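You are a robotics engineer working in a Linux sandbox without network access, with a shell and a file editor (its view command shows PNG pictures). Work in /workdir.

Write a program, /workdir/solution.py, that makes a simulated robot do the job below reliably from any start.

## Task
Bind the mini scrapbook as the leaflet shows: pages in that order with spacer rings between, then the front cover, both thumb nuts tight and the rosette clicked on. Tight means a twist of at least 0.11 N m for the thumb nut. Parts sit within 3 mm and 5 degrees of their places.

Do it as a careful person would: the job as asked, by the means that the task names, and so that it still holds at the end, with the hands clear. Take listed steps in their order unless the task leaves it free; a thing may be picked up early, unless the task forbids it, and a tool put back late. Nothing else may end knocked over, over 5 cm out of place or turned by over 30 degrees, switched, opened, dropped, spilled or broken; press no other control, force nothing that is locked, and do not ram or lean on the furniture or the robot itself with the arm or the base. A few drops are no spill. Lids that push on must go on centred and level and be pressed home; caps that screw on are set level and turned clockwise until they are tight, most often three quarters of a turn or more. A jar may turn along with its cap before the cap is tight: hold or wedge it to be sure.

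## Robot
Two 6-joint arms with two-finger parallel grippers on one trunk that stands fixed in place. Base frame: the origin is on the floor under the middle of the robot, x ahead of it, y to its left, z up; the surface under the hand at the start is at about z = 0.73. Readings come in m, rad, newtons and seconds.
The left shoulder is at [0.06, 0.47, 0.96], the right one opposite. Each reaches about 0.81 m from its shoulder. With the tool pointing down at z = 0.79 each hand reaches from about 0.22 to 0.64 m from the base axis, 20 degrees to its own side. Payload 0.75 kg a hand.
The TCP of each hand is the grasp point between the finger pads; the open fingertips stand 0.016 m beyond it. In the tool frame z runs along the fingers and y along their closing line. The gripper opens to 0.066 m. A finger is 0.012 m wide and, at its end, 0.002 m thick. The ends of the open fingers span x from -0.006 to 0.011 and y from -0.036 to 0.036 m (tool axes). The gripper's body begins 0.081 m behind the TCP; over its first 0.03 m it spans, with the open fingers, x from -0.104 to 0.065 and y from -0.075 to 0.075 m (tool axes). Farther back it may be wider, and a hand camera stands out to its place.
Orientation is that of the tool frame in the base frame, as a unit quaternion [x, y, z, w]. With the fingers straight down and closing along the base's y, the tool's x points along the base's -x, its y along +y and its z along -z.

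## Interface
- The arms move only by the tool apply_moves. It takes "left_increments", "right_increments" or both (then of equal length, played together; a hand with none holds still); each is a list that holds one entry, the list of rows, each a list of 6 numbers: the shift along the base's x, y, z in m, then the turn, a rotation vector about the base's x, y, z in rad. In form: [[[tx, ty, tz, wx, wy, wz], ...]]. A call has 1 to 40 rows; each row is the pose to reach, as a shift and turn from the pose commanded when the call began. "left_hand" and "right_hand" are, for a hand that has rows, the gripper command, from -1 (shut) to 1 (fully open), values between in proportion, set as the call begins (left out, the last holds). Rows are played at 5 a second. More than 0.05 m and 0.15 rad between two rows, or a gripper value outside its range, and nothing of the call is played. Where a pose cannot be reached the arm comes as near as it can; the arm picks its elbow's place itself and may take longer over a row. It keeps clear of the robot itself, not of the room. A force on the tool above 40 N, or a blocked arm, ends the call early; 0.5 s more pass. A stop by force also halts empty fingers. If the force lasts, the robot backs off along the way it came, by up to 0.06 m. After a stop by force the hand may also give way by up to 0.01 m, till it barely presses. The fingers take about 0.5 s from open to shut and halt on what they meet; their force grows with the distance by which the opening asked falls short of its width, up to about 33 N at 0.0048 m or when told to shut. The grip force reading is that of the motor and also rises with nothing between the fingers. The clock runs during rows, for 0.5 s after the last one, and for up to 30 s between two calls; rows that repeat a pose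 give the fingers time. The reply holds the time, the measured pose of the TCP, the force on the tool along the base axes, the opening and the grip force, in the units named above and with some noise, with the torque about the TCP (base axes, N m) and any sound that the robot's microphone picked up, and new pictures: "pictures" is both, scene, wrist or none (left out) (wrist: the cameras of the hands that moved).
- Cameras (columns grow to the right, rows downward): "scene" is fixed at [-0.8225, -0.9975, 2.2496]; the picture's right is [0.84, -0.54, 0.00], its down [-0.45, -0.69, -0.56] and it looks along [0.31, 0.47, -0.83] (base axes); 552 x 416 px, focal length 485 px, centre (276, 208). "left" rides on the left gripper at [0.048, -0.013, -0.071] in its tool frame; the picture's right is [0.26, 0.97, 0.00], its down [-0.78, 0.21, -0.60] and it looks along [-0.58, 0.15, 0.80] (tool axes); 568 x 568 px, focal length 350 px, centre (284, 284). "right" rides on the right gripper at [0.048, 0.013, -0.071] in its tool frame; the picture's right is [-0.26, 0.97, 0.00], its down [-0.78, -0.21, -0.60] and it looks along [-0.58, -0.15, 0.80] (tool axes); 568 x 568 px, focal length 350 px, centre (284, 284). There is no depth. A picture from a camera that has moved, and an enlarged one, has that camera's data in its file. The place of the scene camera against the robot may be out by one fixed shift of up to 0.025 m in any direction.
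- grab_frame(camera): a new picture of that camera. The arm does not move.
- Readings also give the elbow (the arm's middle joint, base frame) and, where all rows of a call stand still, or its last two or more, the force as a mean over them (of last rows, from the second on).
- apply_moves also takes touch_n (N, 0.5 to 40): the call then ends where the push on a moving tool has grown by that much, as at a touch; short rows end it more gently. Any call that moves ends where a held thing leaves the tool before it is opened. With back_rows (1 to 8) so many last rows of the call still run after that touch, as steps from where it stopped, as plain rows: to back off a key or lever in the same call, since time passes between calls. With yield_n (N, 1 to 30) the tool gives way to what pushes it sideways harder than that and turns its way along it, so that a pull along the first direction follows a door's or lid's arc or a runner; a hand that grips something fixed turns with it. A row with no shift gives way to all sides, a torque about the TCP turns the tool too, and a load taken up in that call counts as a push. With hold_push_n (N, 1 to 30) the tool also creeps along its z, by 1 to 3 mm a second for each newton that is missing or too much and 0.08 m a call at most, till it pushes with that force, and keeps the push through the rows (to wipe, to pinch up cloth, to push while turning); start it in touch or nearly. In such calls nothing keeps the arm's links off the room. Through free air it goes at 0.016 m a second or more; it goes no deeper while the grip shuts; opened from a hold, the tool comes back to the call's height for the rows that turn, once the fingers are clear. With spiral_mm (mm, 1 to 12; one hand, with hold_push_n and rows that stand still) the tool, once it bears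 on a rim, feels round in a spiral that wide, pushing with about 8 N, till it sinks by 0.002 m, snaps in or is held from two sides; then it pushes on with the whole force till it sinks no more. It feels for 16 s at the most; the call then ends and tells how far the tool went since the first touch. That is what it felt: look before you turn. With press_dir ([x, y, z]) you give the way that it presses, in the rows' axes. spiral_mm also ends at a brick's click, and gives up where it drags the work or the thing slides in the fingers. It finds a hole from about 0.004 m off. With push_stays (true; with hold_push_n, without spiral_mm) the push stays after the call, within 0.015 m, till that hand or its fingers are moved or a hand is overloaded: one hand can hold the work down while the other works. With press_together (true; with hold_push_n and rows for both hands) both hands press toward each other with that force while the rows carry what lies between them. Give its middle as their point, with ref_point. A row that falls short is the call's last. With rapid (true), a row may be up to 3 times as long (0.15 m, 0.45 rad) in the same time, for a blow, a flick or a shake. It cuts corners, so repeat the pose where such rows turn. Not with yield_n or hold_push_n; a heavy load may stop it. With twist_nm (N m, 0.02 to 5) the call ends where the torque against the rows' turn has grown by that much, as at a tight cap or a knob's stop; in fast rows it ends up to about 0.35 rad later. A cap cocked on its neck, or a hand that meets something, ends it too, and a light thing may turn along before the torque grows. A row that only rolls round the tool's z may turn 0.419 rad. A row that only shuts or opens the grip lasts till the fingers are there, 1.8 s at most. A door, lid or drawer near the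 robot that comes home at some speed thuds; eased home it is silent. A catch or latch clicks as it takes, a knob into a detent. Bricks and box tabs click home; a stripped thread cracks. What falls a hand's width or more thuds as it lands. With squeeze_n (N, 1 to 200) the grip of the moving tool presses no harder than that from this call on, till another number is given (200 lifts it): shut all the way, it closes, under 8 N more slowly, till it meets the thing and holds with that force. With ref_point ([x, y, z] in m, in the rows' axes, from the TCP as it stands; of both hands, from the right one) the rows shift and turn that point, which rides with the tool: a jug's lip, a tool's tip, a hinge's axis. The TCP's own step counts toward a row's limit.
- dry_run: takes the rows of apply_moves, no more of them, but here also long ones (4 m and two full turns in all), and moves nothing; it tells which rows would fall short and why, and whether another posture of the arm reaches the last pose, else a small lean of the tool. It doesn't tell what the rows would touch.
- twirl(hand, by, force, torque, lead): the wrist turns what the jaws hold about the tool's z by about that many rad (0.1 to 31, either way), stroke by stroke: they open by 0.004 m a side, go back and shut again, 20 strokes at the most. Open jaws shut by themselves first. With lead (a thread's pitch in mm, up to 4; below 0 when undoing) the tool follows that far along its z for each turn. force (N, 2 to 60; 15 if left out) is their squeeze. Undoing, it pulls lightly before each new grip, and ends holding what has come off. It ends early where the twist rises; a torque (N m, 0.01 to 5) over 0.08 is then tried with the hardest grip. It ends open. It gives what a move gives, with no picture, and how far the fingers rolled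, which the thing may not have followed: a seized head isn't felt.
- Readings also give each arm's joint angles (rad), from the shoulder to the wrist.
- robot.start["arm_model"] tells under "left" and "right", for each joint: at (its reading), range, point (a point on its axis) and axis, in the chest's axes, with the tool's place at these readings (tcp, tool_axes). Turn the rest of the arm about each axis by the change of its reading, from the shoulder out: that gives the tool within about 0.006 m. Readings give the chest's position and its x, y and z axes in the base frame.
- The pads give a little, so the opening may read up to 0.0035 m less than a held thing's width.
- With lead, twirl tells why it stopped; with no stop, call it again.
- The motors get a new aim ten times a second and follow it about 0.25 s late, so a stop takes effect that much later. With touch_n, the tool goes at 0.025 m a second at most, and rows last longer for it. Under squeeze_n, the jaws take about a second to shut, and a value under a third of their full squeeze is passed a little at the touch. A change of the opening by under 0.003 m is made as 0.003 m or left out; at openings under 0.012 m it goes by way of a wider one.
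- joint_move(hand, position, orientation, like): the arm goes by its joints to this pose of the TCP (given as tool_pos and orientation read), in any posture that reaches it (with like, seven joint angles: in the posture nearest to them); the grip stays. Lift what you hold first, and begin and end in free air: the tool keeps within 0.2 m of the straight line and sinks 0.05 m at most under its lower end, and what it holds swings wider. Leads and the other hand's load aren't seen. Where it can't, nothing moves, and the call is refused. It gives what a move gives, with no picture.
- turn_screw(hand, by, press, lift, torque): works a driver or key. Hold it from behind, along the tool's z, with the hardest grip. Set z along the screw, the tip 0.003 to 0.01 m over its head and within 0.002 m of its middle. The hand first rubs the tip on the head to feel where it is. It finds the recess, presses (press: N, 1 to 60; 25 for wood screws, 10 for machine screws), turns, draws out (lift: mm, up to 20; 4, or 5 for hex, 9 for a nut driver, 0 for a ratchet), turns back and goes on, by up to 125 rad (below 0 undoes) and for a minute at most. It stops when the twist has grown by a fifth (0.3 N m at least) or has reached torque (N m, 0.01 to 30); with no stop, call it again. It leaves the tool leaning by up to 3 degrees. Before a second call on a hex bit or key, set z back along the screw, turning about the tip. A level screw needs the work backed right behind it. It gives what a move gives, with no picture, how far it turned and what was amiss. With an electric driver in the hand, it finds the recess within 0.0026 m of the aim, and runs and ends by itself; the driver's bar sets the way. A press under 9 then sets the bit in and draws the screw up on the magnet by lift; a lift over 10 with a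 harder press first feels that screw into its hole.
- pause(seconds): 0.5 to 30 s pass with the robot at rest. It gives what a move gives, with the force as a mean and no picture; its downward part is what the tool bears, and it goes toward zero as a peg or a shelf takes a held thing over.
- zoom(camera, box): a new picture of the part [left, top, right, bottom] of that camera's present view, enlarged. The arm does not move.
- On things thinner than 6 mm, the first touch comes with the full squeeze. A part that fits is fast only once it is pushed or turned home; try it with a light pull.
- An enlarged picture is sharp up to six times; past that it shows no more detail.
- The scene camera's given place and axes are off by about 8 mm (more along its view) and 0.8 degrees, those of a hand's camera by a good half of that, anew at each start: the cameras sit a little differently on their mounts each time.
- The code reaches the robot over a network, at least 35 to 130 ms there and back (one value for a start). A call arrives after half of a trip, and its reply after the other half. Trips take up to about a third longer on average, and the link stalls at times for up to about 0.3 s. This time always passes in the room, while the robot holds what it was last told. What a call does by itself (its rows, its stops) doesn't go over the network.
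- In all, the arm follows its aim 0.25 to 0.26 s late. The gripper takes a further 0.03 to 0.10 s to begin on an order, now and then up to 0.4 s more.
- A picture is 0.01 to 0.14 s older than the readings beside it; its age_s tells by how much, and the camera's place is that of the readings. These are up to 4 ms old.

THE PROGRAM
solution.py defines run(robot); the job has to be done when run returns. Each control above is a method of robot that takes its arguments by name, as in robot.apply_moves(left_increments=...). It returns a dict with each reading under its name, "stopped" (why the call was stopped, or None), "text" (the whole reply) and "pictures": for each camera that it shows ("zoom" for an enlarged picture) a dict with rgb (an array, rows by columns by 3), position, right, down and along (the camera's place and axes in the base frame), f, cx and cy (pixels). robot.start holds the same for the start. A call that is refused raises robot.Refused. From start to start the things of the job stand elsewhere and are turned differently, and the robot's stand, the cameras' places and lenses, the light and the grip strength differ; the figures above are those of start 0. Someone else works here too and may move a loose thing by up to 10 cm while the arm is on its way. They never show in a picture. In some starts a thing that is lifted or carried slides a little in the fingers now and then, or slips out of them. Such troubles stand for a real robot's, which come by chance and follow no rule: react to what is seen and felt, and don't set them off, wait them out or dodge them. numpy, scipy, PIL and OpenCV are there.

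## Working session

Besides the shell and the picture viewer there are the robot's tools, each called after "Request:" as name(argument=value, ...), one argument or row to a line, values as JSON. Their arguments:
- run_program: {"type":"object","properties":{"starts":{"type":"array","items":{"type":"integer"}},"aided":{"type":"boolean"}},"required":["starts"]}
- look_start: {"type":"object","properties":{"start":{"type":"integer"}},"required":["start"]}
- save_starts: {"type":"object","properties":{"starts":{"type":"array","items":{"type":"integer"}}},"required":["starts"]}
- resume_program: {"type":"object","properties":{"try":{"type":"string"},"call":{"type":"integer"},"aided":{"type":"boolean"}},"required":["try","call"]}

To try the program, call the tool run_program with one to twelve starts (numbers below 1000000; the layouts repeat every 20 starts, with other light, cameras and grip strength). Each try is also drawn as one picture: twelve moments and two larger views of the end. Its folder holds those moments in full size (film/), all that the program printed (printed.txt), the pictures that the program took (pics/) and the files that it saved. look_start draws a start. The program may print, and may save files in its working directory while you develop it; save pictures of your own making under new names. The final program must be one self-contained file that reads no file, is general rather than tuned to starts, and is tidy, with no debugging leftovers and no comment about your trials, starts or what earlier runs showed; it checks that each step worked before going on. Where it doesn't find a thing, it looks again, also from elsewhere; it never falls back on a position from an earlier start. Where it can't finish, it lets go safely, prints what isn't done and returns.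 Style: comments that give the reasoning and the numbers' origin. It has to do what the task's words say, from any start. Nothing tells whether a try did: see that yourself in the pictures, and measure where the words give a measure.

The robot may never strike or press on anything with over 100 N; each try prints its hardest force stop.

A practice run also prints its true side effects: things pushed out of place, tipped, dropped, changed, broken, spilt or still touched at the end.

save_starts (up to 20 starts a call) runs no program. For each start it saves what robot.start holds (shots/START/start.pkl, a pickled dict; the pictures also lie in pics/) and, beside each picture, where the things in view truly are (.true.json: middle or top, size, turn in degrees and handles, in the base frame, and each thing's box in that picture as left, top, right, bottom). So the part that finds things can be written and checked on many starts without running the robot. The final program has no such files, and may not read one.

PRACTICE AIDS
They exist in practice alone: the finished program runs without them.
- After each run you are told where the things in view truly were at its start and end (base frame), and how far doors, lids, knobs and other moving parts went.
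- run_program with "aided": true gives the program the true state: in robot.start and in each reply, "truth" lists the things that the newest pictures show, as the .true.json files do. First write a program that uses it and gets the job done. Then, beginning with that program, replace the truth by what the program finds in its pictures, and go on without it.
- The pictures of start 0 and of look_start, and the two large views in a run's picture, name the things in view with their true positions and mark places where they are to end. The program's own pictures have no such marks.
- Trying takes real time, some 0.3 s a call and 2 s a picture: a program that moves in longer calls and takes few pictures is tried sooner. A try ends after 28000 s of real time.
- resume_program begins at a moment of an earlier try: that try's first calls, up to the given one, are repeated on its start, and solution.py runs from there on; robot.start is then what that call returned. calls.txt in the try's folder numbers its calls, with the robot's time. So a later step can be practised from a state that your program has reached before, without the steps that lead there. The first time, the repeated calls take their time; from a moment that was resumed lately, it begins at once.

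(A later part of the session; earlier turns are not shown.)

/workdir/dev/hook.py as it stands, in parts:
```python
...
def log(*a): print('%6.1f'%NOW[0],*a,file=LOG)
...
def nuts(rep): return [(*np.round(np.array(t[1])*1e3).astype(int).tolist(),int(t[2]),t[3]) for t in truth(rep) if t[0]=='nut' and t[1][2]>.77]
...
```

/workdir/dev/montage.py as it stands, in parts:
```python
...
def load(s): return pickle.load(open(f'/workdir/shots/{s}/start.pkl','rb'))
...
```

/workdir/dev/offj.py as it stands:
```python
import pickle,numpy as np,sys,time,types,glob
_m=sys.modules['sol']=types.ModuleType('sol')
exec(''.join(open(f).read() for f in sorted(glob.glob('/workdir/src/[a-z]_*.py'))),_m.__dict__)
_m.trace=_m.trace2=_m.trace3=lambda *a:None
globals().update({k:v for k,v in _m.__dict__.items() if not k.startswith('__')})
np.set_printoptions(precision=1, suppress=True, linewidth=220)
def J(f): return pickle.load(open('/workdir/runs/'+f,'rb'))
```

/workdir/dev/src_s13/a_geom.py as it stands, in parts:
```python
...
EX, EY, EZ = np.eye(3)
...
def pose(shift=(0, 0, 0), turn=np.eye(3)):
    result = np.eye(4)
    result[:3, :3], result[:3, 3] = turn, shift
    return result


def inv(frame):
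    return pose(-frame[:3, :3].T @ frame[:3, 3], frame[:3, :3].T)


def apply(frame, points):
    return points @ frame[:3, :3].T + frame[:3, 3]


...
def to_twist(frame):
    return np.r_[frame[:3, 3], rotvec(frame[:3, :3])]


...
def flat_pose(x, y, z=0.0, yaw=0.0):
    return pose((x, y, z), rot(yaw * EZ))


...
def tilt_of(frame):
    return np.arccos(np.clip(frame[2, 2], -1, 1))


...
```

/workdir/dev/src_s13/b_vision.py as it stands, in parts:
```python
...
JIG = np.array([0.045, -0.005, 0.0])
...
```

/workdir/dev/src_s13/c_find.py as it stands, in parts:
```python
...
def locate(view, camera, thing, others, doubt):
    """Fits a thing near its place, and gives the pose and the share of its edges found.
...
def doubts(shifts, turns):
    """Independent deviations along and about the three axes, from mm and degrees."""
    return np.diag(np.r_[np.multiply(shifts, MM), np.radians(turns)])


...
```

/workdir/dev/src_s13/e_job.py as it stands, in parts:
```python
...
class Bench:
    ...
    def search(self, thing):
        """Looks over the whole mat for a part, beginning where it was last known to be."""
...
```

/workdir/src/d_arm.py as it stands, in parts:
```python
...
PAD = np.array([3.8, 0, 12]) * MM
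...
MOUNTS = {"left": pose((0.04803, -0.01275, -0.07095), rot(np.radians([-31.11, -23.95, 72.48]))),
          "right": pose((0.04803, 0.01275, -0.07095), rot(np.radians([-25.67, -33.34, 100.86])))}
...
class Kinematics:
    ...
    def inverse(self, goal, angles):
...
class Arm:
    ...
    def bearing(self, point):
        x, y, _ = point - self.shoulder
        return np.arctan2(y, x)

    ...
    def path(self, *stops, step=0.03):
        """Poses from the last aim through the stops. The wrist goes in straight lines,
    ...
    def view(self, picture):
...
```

View /workdir/dev/o.png

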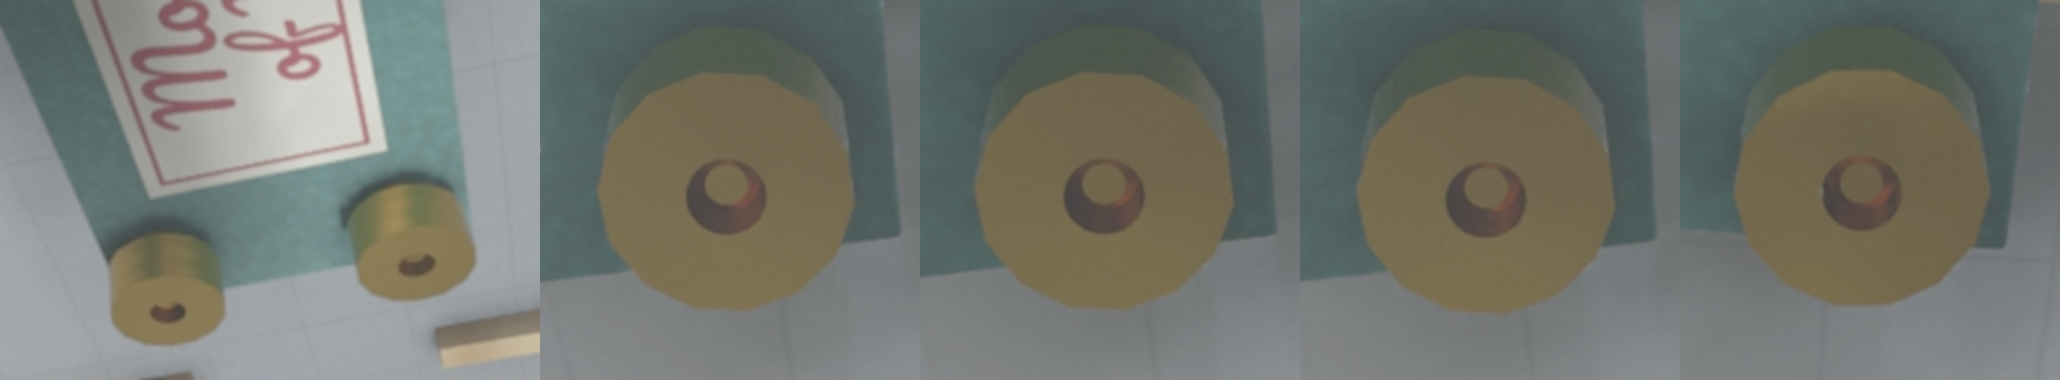

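```bash
cd /workdir && cat > dev/t75.py <<'EOF'
import glob,re,collections,sys,numpy as np
pat=re.compile(r'(back|turn) (\S+) (\S+) z(\S+) az (\S+) lean (\S+) w (\S+) g (\S+) tw (\S+) e \[(.*?)\]')
runs=[]; cnt=collections.Counter(); S=collections.defaultdict(list)
for f in sorted(glob.glob('/workdir/runs/0[345]*_start*/log.txt')):
    if int(f.split('/')[-2][:3])<int(sys.argv[1]): continue
    mode=None; cur=[]; b=None
    for l in open(f):
        if '> run_down' in l: mode='run'
        if '> tighten' in l: mode='tight'
        m=pat.search(l)
        if not m: continue
        if m[1]=='back': b=m; continue
        if b is None: continue
        B=np.array([float(x) for x in b.groups()[1:4]]); A=np.array([float(x) for x in m.groups()[1:4]]); w=float(m[7])
        kind='open' if w>22 else 'collar' if w<14.5 else 'ok'; cnt[mode,kind]+=1; S[mode,kind].append(np.r_[B,A])
        if kind!='ok': cur.append((kind,B,A,b[10],m[10],b[5],m[5]))
        elif cur: runs.append((len(cur),f.split('/')[-2],mode,cur)); cur=[]
print(cnt); print(collections.Counter((r[2],r[0]) for r in runs))
np.set_printoptions(precision=1,suppress=True)
for k,v in S.items(): print(k,np.mean(v,0),np.std(v,0))
for r in sorted(runs,key=lambda r:-r[0])[:int(sys.argv[2])]:
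    print(r[1],r[2])
    for c in r[3]: print('   ',*c)
EOF
python3 dev/t75.py 36 6
```

```text
Counter({('run', 'ok'): 1796, ('tight', 'ok'): 673, ('run', 'open'): 39, ('tight', 'open'): 19})
Counter({('run', 1): 37, ('tight', 1): 15, ('tight', 2): 2, ('run', 2): 1})
('run', 'ok') [-0.   0.   0.5 -0.4 -0.2 -0.6] [0.8 0.9 1.7 1.1 0.5 1.5]
('tight', 'ok') [-0.1 -0.   0.  -0.3  0.  -0.7] [1.  1.  1.8 1.1 0.6 1.8]
('tight', 'open') [ 0.5  0.  -0.3  2.4 -0.7 -0.1] [2.7 2.3 4.7 2.3 1.7 3.6]
('run', 'open') [-0.2 -0.5  1.6  1.2  0.4  0.4] [1.8 2.3 4.8 1.6 1.9 3.1]
043_start280 run
    open [-3.2 -0.1 -5.5] [ 4.  -0.7  2. ]  -6 -23 -19  -4  13   1  -7 -15 -10   4   5 -11 9 -105
    open [ 2.9 -2.8  4.5] [0.3 0.1 4.2]   0 -16  -3 -11  10  12  -4 -16  -4   3  -4  -8 9 -105
043_start281 tight
    open [-1.8 -1.  -5.5] [ 0.4  2.9 -2. ]   9 -33  -6   2  -4  14   2 -30  -3   2  -5   0 70 47
    open [2.2 3.3 2.1] [ 0.4  2.9 -0.5]  -2 -30   6   2  -3  -4   3 -29  -9  -3   0   3 70 47
043_start287 tight
    open [ 3.7 -0.5  7.2] [5.2 0.3 6.2]   0 -12 -12   0   5  10  -3 -14  -7   4   1  -2 -35 -58
    open [3.7 0.  6.3] [2.7 0.1 1.8]   2 -13   1  -3   0   9  -1 -16  -4   0   0  -6 -35 -57
036_start100 tight
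    open [ 3.7 -0.5  2.7] [ 3.1 -0.4  1.1]   2 -17   1  -1  -4   2  -4 -16  -2   4  -1 -11 -33 -56
036_start107 run
    open [-3.1  2.4 -4.8] [-0.1 -3.2 -2.6]   0 -16 -20  -6   9  10  -5 -12 -20   6   8 -14 20 -117
036_start109 run
    open [ 2.1 -1.4  5.3] [-0.9  2.8 -2.5]  -5 -16  14   8 -10 -12   0 -14 -13 -11   8   5 77 9
```

```bash
cd /workdir && cat > dev/t76.py <<'EOF'
import sys,json; sys.path.insert(0,'/workdir/dev')
from offj import *
job=J('054_start1008/job.pkl'); A=job.right
print('droop/drift',[(n.droop*1e3,n.drift*1e3) for n in job.nuts])
def get(run,name):
    j=json.load(open(f'/workdir/runs/{run}/pics/{name}.json')); rgb=cv2.imread(f'/workdir/runs/{run}/pics/{name}.png')[...,::-1].copy()
    cam=pose(j['position'],Rotation.from_matrix(np.c_[j['right'],j['down'],j['along']]).as_matrix())
    return cam,dict(rgb=rgb,f=j['f'],cx=j['cx'],cy=j['cy'])
st=pickle.load(open('/workdir/shots/8/start.pkl','rb'))
# given camera = reading * given mount: take the mount from the run's first picture
import re
cam0,_=get('053_start1008','000_right'); tool0=pose(st['right_tool_pos'],Rotation.from_quat(st['right_orientation']).as_matrix())
print(to_twist(inv(MOUNTS['right'])@inv(tool0)@cam0)*1e3)
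for n in (934,968,1002,1036,1099):
    cam,pic=get('053_start1008',f'{n}_zoom'); tool=cam@inv(MOUNTS['right'])
    A.angles=A.kinematics.inverse(tool,job.nuts[0].stance); A.width=.03; v=A.view(pic); T=A.tool
    out=[]
    for nut in job.nuts:
        seat=flat_pose(*(JIG+nut.slot[:3,3])); nut.place=seat
        pl,sup=locate(v,A.camera,nut,[],doubts((1.5,1.5,.1),(1,1,1.5))); out.append('%.2f %s'%(sup,(pl-seat)[:3,3]*1e3))
    c=np.cross(T[:3,1],EZ); job.nuts[0].place=flat_pose(*(JIG+job.nuts[0].slot[:3,3])); m=apply(T,PAD)-job.nuts[0].place[:3,3]
    print(n,'pad-nut',m*1e3,'az %.0f lean %.0f'%(np.degrees(np.arctan2(c[1],c[0])),180-np.degrees(tilt_of(T))),*out, 'q',np.round(A.angles,2).tolist())
print(A.kinematics.limits.T, A.calibration.errors[:6], np.degrees(A.bearing(job.nuts[0].waist)))
EOF
python3 dev/t76.py;  grep -E "back |turn |> tighten|> stance" runs/054_start1008/log.txt | cut -c1-110 | awk '/tighten/{n=1} n{print; if(++n>9) exit}'
```

```text
droop/drift [(array([-0.2, -1.9, -1.3]), array([-0.4,  1. ,  0. ])), (array([-1.2, -1. , -1.6]), array([0.1, 0.2, 0. ]))]
[ 45.8 -37.5 -44.9   0.6  -1.7  -1.7]
934 pad-nut [-18.2 -99.7  44.6] az 90 lean 5 0.87 [-1.  -1.7 -0. ] 0.95 [-1.2 -1.8 -0. ] q [0.76, 0.62, 1.35, 0.02, 1.11, -0.85]
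968 pad-nut [ 2.1  1.5 50.6] az 7 lean 5 0.96 [ 0.5 -0.6 -0.1] 1.00 [ 0.8 -0.8 -0.1] q [0.9, 1.05, 0.52, -0.12, 1.52, 0.77]
1002 pad-nut [ 1.1 -0.6 47. ] az 7 lean 5 0.96 [ 0.5 -0.3 -0.1] 1.00 [ 0.9 -0.4 -0.1] q [0.9, 1.04, 0.54, -0.12, 1.51, 0.76]
1036 pad-nut [ 1.7 -1.1 46.1] az 8 lean 5 0.96 [ 0.6 -0.2 -0.1] 1.00 [ 0.9 -0.2 -0. ] q [0.9, 1.05, 0.53, -0.12, 1.52, 0.75]
1099 pad-nut [ 2.  -1.2 46.8] az 19 lean 4 1.00 [-0.  -0.6 -0.1] 1.00 [ 0.5 -0.2 -0. ] q [0.89, 1.04, 0.55, -0.1, 1.5, 0.55]
[[-3.1 -1.8  0.  -3.1 -1.8 -3.1]
 [ 3.1  1.2  3.1  3.1  2.2  3.1]] [ 0. -0. -0.  0.  0.  0.] 49.723162803398964
 326.7 > tighten right thumb nut
 328.1  back 1.1 0.5 z0.3 az 76 lean 5 w 27.9 g 0 tw 0.05 e [ -3 -19   3   4  -2  -9] [(446, -19, 804, -98, 0)
 331.7 turn 0.2 0.4 z-1.6 az 7 lean 7 w 15.8 g 25 tw 0.00 e [ 6 -6  2 -2 10  9] [(445, -19, 804, -152, 0), (40
 333.9  back 1.2 0.5 z1.2 az 81 lean 5 w 27.9 g 0 tw 0.01 e [ -5 -19   7   9  -5  -9] [(446, -19, 804, -152, 0
 339.1 turn 0.5 0.3 z0.7 az 13 lean 6 w 16.7 g 26 tw 0.01 e [ 7 -7 11 -2  1  8] [(445, -19, 804, 137, 0), (407
 341.4  back -0.1 0.7 z0.4 az 87 lean 6 w 27.6 g 0 tw 0.01 e [ -4 -16  -2   7  -1  -9] [(446, -19, 804, 137, 0
 347.0 turn 0.2 0.4 z-0.9 az 25 lean 5 w 15.8 g 25 tw -0.05 e [  1 -17  -3  -1  -3   1] [(446, -19, 804, 92, 0
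 348.7  back -0.1 0.6 z-0.7 az 64 lean 5 w 27.9 g 0 tw 0.02 e [  0 -18  -6  -1  -1  -3] [(446, -19, 804, 92, 0
 351.8 turn -0.7 -0.0 z-1.0 az 51 lean 5 w 16.1 g 25 tw -0.02 e [  0 -15  -7   2  -1   1] [(446, -19, 804, 78,
```

```bash
cd /workdir && ls && wc -l src/*.py && cat src/f_work.py
```

```text
__pycache__
build.sh
dev
log.txt
pics
runs
shots
solution.py
src
start0
   86 src/a_geom.py
  497 src/b_vision.py
  112 src/c_find.py
  527 src/d_arm.py
  181 src/e_job.py
  450 src/f_work.py
   64 src/z_run.py
 1917 total
class Job(Bench):
    """The steps of the binding."""

    def ways(self, arm, part):
        """Ways to take a part: their cost, how far along it, its place, and where it then goes."""
        if isinstance(part, Sheet):
            # One that has fallen off its stand may be taken wherever there is room, and laid back.
            stand = self.free_stand(part, part.place)
            fallen = norm((stand - part.place)[:2, 3]) > 0.012 or abs(yaw_of(part.place)) > 0.2
            return [(0, 0, part.place, part.seat)] + [(MAX_LEAN - slide, slide, part.place, stand)
                                                      for slide in np.arange(0, -0.07, -0.015) if fallen]
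        # A round part is taken and brought from whichever side suits.
        at, goal = part.place[:3, 3], part.seat[:3, 3]
        seat = flat_pose(*goal, arm.bearing(goal) - 0.1 * arm.sign)
        return [(0.05 * abs(turn), 0, flat_pose(*at, arm.bearing(at) + turn), seat)
                for turn in np.arange(-1.5, 1.6, 0.25)]

    def awkward(self, arm, part, tool, failed):
        """What speaks against a grasp, in radians of lean that would be as bad: little room
        for the fingers, a likeness to one that has failed, and a change of arms."""
        room = self.room(arm, tool, part.width + 0.6 * (part.opening - part.width), part)
        worn = sum(norm(to_twist(inv(tool) @ old) * [1, 1, 1, 0.03, 0.03, 0.03]) < 0.01 for old in failed)
        cramped = np.interp(room, (MM, 3 * MM, 8 * MM), (3, 0.6, 0))
        return cramped + 0.5 * worn + 0.02 * self.other(arm).parked

    def plan(self, part, failed):
        """The arm, lean and slide that lean least, have room, and are not near those that failed."""
        options = []
        for arm in self.arms:
            for cost, slide, place, seat in self.ways(arm, part):
                for lean in np.arange(0.1, MAX_LEAN, 0.02):
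                    tool, goal = (part.grasp(end, arm.sign, lean, slide)[0] for end in (place, seat))
                    leeway = min(arm.leeway(goal), arm.leeway(tool))
                    if leeway > 0:
                        penalty = self.awkward(arm, part, tool, failed) + 20 * max(LEEWAY - leeway, 0)
                        options.append((cost + lean + penalty, arm, lean, slide, place, seat))
                    if leeway > LEEWAY:
                        break
        if not options:
            raise Unfinished(f"the {part.name} lies out of reach")
        _, arm, lean, slide, part.place, seat = min(options, key=lambda option: option[0])
        if not isinstance(part, Sheet):
            part.slot = inv(part.carrier.place) @ seat
        return arm, lean, slide

    def pick(self, part):
        """Finds the part, takes it and lifts it; gives the arm that has it."""
        failed = []
        for attempt in range(10):
            if part.place is None:
                self.search(part)
            arm, *way = self.plan(part, failed)
            guess, (planned, _) = part.place, part.grasp(part.place, arm.sign, *way)
            self.travel(arm, raised(planned, APPROACH), step=0.04, width=part.opening)
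            view = arm.picture(part.corners(guess))
            if not self.see(arm, view, part, guess, lying(part, *((1.5, 3) if attempt else (0.5, 1)))):
                self.search(part)
                continue
            if not isinstance(part, Sheet):
                part.place = flat_pose(*np.maximum(part.place[:3, 3], (-1, -1, 0)), yaw_of(guess))
            tool, point = part.grasp(part.place, arm.sign, *way)
            # The wrist alone steers only a few millimetres.
            if norm((tool - planned)[:3, 3]) < 4 * MM:
                if self.take(arm, part, tool, point):
                    return arm
                failed.append(tool)
        raise Unfinished(f"the {part.name} could not be picked up")

    def take(self, arm, part, tool, point):
        """Goes down to the tool's pose, closes on that point of the part, and lifts it."""
        pads = apply(inv(tool) @ part.place, point)
        if not arm.descend(tool, pads, 0.5 * MM, 1.2 * MM):
            return False
        if apply(tool, hand_points(part.opening))[:, 2].min() < MM:
            # The edge of a sheet on the mat is only 3 mm high, so the tips feel for the mat.
            arm.sink(raised(tool, -2 * MM), pads, 2 * MM, 2 * MM)
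        arm.set_width(0, squeeze_n=part.squeeze)
        # The jaws centre what they close on.
        held = inv(arm.tool) @ part.place
        arm.load, arm.held = part, pose(-apply(held, point)[1] * EY) @ held
        if arm.holding:
            if part.shows_depth:
                self.measure(arm, arm.picture(part.corners(part.place)), resting=True)
            arm.move(raised(arm.tool, APPROACH), step=0.01, rest=0)
        if arm.holding:
            self.origin, part.place = part.place, None
            return True
        self.release(arm)
        arm.move(raised(arm.tool, max(TRAVEL / 2 - arm.tool[2, 3], 0.01)), step=0.015)
        return False

    def release(self, arm):
        arm.set_width(min(arm.load.width + 0.012, OPENING))
        arm.load = None

    def measure(self, arm, view, resting=False):
        """Finds the load between the pads, where it may have slid or pivoted.

        A small part's distance from the camera does not show well. So it is taken to have
        slid level while it still rests on its stand, and straight up or down after that.
        The ragged rosette rolls between the closing pads, so its shift counts as level.
        """
        part, tool = arm.load, arm.tool
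        resting = resting or part is self.rosette
        pads = pose(apply(tool, PAD), rot(yaw_of(tool @ pose(turn=rot(np.pi / 2 * EZ))) * EZ))
        slip = doubts((0.3, 2, 2), (4, 0.5, 0.5))[:, [1, 3, 2, 0, 4, 5] if resting else [2, 3, 1, 0, 4, 5]]
        slip[:, 2] *= 0.5 * isinstance(part, Sheet)
        slip[:, 1:] *= part.shows_depth
        known, guess = part.place, tool @ arm.held
        seen = self.see(arm, view, part, guess, adjoint(inv(guess) @ pads) @ slip)
        if seen:
            arm.held = inv(tool) @ part.place
        part.place = known
        return seen

    def see_load(self, arm):
        """Measures the part in the hand and the pin that it goes on."""
        part = arm.load
        tips = [apply(part.seat, part.key + part.lead_in * EZ)] if part is self.rosette else \
            apply(self.back.place, HOLES + POST_TOP * EZ)
        view = arm.picture(np.vstack([part.corners(arm.tool @ arm.held), tips]))
        seen = self.measure(arm, view)
        part.place = arm.tool @ arm.held
        if part.carrier is self.back:
            self.see_posts(arm, view)
        else:
            self.see(arm, view, part.carrier, part.carrier.place, doubts((2, 2, 0), (0, 0, 0)))
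        part.place = None
        return seen

    def seating(self, arm, height):
        """The tool's pose that has its load that high over the seat, as level as reach allows."""
        part = arm.load
        tool = raised(part.seat, height) @ inv(arm.held)
        pivot = pose(apply(tool @ arm.held, part.key))
        for _ in range(30):
            lean = np.pi - tilt_of(tool)
            if lean < MAX_LEAN + 0.03 and arm.reaches(raised(tool, APPROACH), slack=0.015):
                break
            way = -1 if lean < MAX_LEAN else 1
            tool = pivot @ pose(turn=rot(0.02 * way * tool[:3, 1])) @ inv(pivot) @ tool
        return tool

    def thread(self, arm):
        """Brings the part in the hand on to its pin; False if it is lost or will not go."""
        part, unseen = arm.load, 0
        for offset in TRIES:
            if part.askew(arm.held, arm.sign):
                return False
            top = self.seating(arm, part.lead_in)
            self.travel(arm, raised(top, part.hover), max(top[2, 3] + 0.035, TRAVEL), step=0.04)
            if not arm.holding:
                return False
            unseen += not self.see_load(arm)
            hover, top = top, self.seating(arm, part.lead_in)
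            # A ring binds on the post from about 10 degrees on.
            if unseen > 2 or tilt_of(top @ arm.held) > np.radians(9):
                return False
            if norm((top - hover)[:2, 3]) > 4 * MM or norm(rotvec(top[:3, :3] @ hover[:3, :3].T)) > 0.06:
                continue
            top = pose(rot(arm.bearing(top[:3, 3]) * EZ) @ offset) @ top
            key = apply(arm.held, part.key)
            play = 0.02 if isinstance(part, Sheet) else 1
            if part is self.rosette:
                # A firmer grip shifts the hand, so it is taken while there is room to steer.
                arm.descend(top, key, 0.013, MM, play, 8 * MM)
                arm.set_width(part.clamp, squeeze_n=60)
            if not arm.descend(top, key, 2.5 * MM, 0.6 * MM, play, 6 * MM):
                continue
            arm.heard = ""
            sunk = arm.sink(raised(top, -part.entry), key, 4.5 * MM, 4 * MM)
            # What may have caught is never lifted again, since the book would come with it.
            if part.catches and (sunk or arm.snapped):
                return True
            # The hand also sinks if the part gives way in it, so the part itself is measured.
            if arm.holding:
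                self.see_load(arm)
                miss = apply(arm.tool @ arm.held, part.key) - apply(part.seat, part.key)
                trace('in', miss - part.lead_in * EZ, 0, arm)
                if miss[2] < part.lead_in - part.entry / 2 and norm(miss[:2]) < 3 * MM:
                    return True
                if part.catches and self.coax(arm):
                    return True
        return False

    def coax(self, arm):
        """Slides the load about on its pin's tip until it drops in. Lifting it for a new try
        is the last resort, since the hand dips as it sets off and the part may catch just then."""
        part = arm.load
        goal, key = self.seating(arm, part.lead_in - part.entry), apply(arm.held, part.key)
        for offset in TRIES:
            arm.prod(key, rot(arm.bearing(goal[:3, 3]) * EZ) @ offset - arm.miss(goal, key)[0], 6.5)
            trace('prod', *arm.miss(goal, key), arm)
            if arm.snapped or arm.miss(goal, key)[0][2] < part.entry / 3:
                return True
        return False

    def free_stand(self, sheet, near):
        stands = [flat_pose(x, y, SHEET_STAND_HEIGHT) for x, y in SHEET_STANDS]
        others = [other for other in self.things(but=sheet) if isinstance(other, Sheet)]
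        return min(stands, key=lambda stand: norm((stand - near)[:2, 3])
                   + any(other.distance(stand[:3, 3]) < 0.03 for other in others))

    def free_spot(self, near):
        spots = plan_points((-0.1, -0.28), (0.11, 0.29), 0.0, 0.02).reshape(-1, 3)
        room = np.min([thing.distance(spots) for thing in self.things()], axis=0)
        spot = min(spots[room > min(0.03, 0.9 * room.max())], key=lambda spot: norm(spot - near[:3, 3]))
        return flat_pose(*spot, yaw_of(near))

    def put_down(self, arm):
        """Lays the load near where it came from: a sheet on a stand, all else on the mat."""
        part = arm.load
        place = self.free_stand(part, self.origin) if isinstance(part, Sheet) else self.free_spot(self.origin)
        tool = place @ inv(level(arm.tool @ arm.held)) @ arm.tool
        lowest = min(part.corners(tool @ arm.held)[:, 2].min() - place[2, 3],
                     apply(tool, hand_points(part.width))[:, 2].min())
        tool = raised(tool, 2 * MM - lowest)
        self.travel(arm, raised(tool, APPROACH))
        arm.sink(tool, np.zeros(3), 5 * MM, 10 * MM)
        self.release(arm)
        arm.move(raised(arm.tool, APPROACH), step=0.012)
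        part.place = place

    def berth(self, part):
        """Where to let a part go. The jig leaves a sheet 1 mm all round, but only half of
        that at its tab, so it goes a little toward the posts and is turned to meet them."""
        if not isinstance(part, Sheet):
            return part.seat
        x, y, _ = apply(self.back.place, part.key) - JIG
        return flat_pose(JIG[0], JIG[1] + 0.6 * MM, part.seat[2, 3], np.arctan2(-x, y))

    def lower(self, arm):
        """Takes a threaded sheet or ring down the posts and lets it go."""
        part, key = arm.load, apply(arm.held, arm.load.key)
        if isinstance(part, Sheet):
            tool = self.berth(part) @ inv(part.seat) @ self.seating(arm, 2.5 * MM)
            if part.lead_in > 0.02:
                arm.sink(raised(tool, 12 * MM), key, 8 * MM, 12 * MM)
            arm.descend(tool, arm.held[:3, 3], 0, 0.6 * MM, 0.03, 5 * MM)
        else:
            # A ring slides down the last 25 mm by itself.
            arm.sink(self.seating(arm, min(0.025, part.lead_in - 7 * MM)), key, 8 * MM, 12 * MM)
        self.release(arm)

    def seated(self, arm, part):
        """Lifts the hand off the book and looks; None if the part is not there at all."""
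        tool, seat = arm.tool, part.seat
        if tool[2, 3] < TRAVEL - APPROACH:
            arm.move(raised(tool, APPROACH), step=0.012, rest=0)
        above = raised(tool, TRAVEL - tool[2, 3])
        # The camera looks ahead, so the hand backs off to see a sheet that lies under it.
        back = 0.06 if isinstance(part, Sheet) and arm is self.right else 0.0
        depth = 2 * part.shows_depth
        doubt = doubts((1.5, 1.5, depth), (depth, depth, 1.5))
        for aside in ((0, -back, 0), (-0.025, -back - 0.02, 0.015), (-0.02, 0.02 - back, 0.03)):
            arm.move(raised(arm.aim, max(TRAVEL - arm.aim[2, 3], 0)), pose(aside) @ above, rest=2)
            view = arm.picture(np.vstack([part.corners(seat), apply(self.back.place, HOLES + POST_TOP * EZ)]))
            seen = self.see(arm, view, part, seat, doubt[:, [2, 0, 1, 3, 4, 5]] if depth else doubt)
            self.see_posts(arm, view)
            if seen:
                miss = part.place[:3, 3] - seat[:3, 3]
                return norm(miss[:2]) < 3.5 * MM and miss[2] < 2 * MM and tilt_of(part.place) < part.slant
        return None

    def stack(self, part):
        """Puts a sheet or a ring on the posts."""
        for _ in range(5):
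            arm = self.pick(part)
            if self.thread(arm):
                self.lower(arm)
            elif arm.holding:
                self.put_down(arm)
                continue
            else:
                self.release(arm)
                part.place = self.origin
                if norm((arm.tool - part.seat)[:2, 3]) > 0.06:
                    continue
            grip = inv(arm.held)
            for _ in range(5):
                seated = self.seated(arm, part)
                if seated:
                    return
                if seated is None:
                    break
                self.nudge(arm, part, grip)
            else:
                break   # it is on the posts, and pulling it off would lift the book
        raise Unfinished(f"the {part.name} would not go on the posts")

    def nudge(self, arm, part, grip):
        """Frees a part that has caught on the jig by a light push downhill. A page that leans
        sideways may as well hang by its tab, so it is pushed toward the posts too."""
        x, y = part.place[:2, 2]
        way = np.array([x, y + abs(x)])
        # The fingertips stay over what lies under the part.
        tool = raised(self.berth(part), 4.5 * MM) @ grip
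        self.travel(arm, raised(tool, APPROACH), width=min(part.width + 0.012, OPENING))
        arm.descend(tool, apply(inv(tool), part.seat[:3, 3]), 0, 0.5 * MM, 0.02, 8 * MM)
        arm.set_width(part.width - 4 * MM, squeeze_n=8)
        arm.load = part
        # The wrist's play takes up 2 mm of the push.
        arm.steer(PAD, 0, 4.5 * MM * way / norm(way))
        self.release(arm)

    def mount(self, part):
        """Gets a nut or the rosette started on its pin; gives the arm, which still holds it."""
        for _ in range(5):
            arm = self.pick(part)
            if self.thread(arm):
                return arm
            if arm.holding:
                self.put_down(arm)
            else:
                self.release(arm)
                part.place = self.origin
        raise Unfinished(f"the {part.name} would not go on")

    def stance(self, arm, nut):
        """Brings the open jaws down round a nut, as upright as the arm can be."""
        for _ in range(3):
            tool = self.over(arm, nut.waist, arm.bearing(nut.waist), 0.04, slack=0.012) @ pose(-PAD)
            self.travel(arm, raised(tool, APPROACH), step=0.02, width=0.034)
            if arm.descend(tool, PAD, 0.5 * MM, 1.5 * MM):
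                break
        nut.stance = arm.angles

    def stroke(self, arm, nut, flats, phase=0.0, **options):
        """Turns a nut by up to so many flats and gives how many; 0 if it cannot be gripped.

        The hand's height wavers by 4 mm, and pads that slid with it would ratchet the light
        book out of the jig. So they grip hard and bear down. The joints' lag shifts both
        ends of a stroke, so the aim takes up a share of the misses, and a stroke that begins
        too far off is played with open jaws.
        """
        for attempt in range(1, 10):
            stroke = arm.swing(nut.stance, nut.waist - nut.droop, nut.drift, flats, phase)
            rows, turned = stroke[::2] if len(stroke) > 7 else stroke, len(stroke) // 2
            nearest = np.abs(rows - arm.angles).sum(1).argmin() if turned else 0
            if not (turned and attempt % 5 and
                    arm.sweep(rows[:max(nearest, 1)][::-1], nut.width + 0.01, rapid=True)):
                arm.set_width(nut.width + 0.012)
                self.stance(arm, nut)
                continue
            before = apply(arm.tool, PAD) - nut.waist
            trace2(' back', arm, nut.waist)
            near = norm(before[:2]) < 3.5 * MM and abs(before[2]) < 5 * MM
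            whole = arm.sweep(rows[1:], 0 if near else None, 8 * near, squeeze_n=60, **options)
            after = apply(arm.tool, PAD) - nut.waist
            trace2('turn', arm, nut.waist)
            share = 0.3 if near else 0.6
            nut.droop = (nut.droop + share * (before + after) / 2).clip(-0.012, 0.012)
            if whole and turned > 2:
                nut.drift = (nut.drift - share * (after - before) * (1, 1, 0) / turned).clip(-2 * MM, 2 * MM)
            if abs(arm.width - nut.width) < nut.give:
                return turned
        return 0

    def run_down(self, nut):
        """Puts a nut on its post, and turns it in quick long strokes to half a turn short of its seat."""
        self.release(self.mount(nut))
        arm, nut.place = self.nearest(nut.waist), raised(nut.seat, nut.travel)
        self.stance(arm, nut)
        flats = round((nut.travel / nut.pitch - 0.5) * 2 * np.pi / FLAT)
        while flats > 0:
            flats -= self.stroke(arm, nut, min(flats, 6), rapid=True) or flats
        arm.set_width(nut.width + 0.012)
        nut.place = nut.seat

    def tighten(self, arm, nut):
        """Slow strokes: first until the seat is felt, then short ones until three pass 0.11 N m.

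        A weak hand's pads slip over the nut's corners at 0.16 N m, too early for the stop that
        allows for the joints' friction, so the plain reading at a stroke's end counts as well.
        It is high only just past a flat; so after a stroke that feels nothing, the next is
        shifted by a quarter of a flat.
        """
        misses = 0
        for twist, flats, needed, most in ((0.06, 3, 1, 10), (0.13, 1, 3, 14)):
            for _ in range(most):
                if not self.stroke(arm, nut, flats, (misses % 4 - 1.5) * FLAT / 4, twist_nm=twist):
                    return False
                felt = "torque grew" in arm.heard or arm.twist > TIGHT
                needed, misses = needed - felt, misses + (not felt)
                if not needed:
                    break
            else:
                return False
        return True

    def screw(self, nut):
        """Makes a nut that is on its post tight."""
        arm = self.nearest(nut.waist)
        for _ in range(4):
            self.stance(arm, nut)
            tight = self.tighten(arm, nut)
            gripped = abs(arm.width - nut.width) < nut.give
            arm.set_width(nut.width + 0.012)
            seated = self.seated(arm, nut)
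            if tight and seated is not False:
                return
            # It has fallen off only if it is neither felt nor seen on the post.
            if seated is None and not gripped:
                self.run_down(nut)
        raise Unfinished("a thumb nut would not come tight")

    def square(self):
        """Lines up the sheets, which the strokes on the nuts shake about by up to 3 mm.

        The open jaws clear the stack by only 3.5 mm a side, and the fingers widen upward. So
        the tips go down 40 mm from the posts, where no sheet can stick out that far, and close
        lightly on one sheet after another. The lowest page is kept in line by the jig.
        """
        arm, cover = self.right, self.sheets[-1]
        for _ in range(3):
            berth = self.berth(cover)
            tool = self.over(arm, apply(berth, (0, 0.015, SHEET)), yaw_of(berth) + np.pi / 2, 0.1, 0.004)
            tool, free = tool @ pose(-PAD), False
            self.travel(arm, raised(tool, APPROACH), width=OPENING)
            if not arm.descend(tool, PAD, 10 * MM, 0.5 * MM, 0.02):
                continue
            for sheet in self.sheets[:0:-1]:
                free = arm.sink(raised(tool, (sheet.slot - cover.slot)[2, 3]), PAD, 4.5 * MM, 6 * MM)
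                arm.set_width(sheet.width - 4 * MM, squeeze_n=8)
                arm.set_width(OPENING)
                if not free:
                    break
            if self.seated(arm, cover) and free and norm((cover.place - berth)[:2, 3]) < 1.5 * MM:
                return

    def click(self, rosette):
        """Presses the rosette on to its stud until it is heard to snap.

        Off the stud's middle it tips in the jaws from about 14 N on. So it is pressed lightly
        at first, and taken anew from the mat before each harder try; such fits take up to 25 N.
        """
        self.stud.place = self.sheets[-1].seat @ pose(STUD)
        for force in (12, 17, 22, 30, 30):
            arm = self.mount(rosette)
            # Jaws that have lost it stay at the opening asked.
            if arm.width > rosette.clamp + 2 * MM:
                arm.press(apply(arm.held, rosette.key), force)
            if arm.snapped:
                self.release(arm)
                if self.seated(arm, rosette) is False:
                    raise Unfinished("the rosette has snapped, but seems to sit off its place")
                return
            self.put_down(arm)
        raise Unfinished("the rosette would not snap on")
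```

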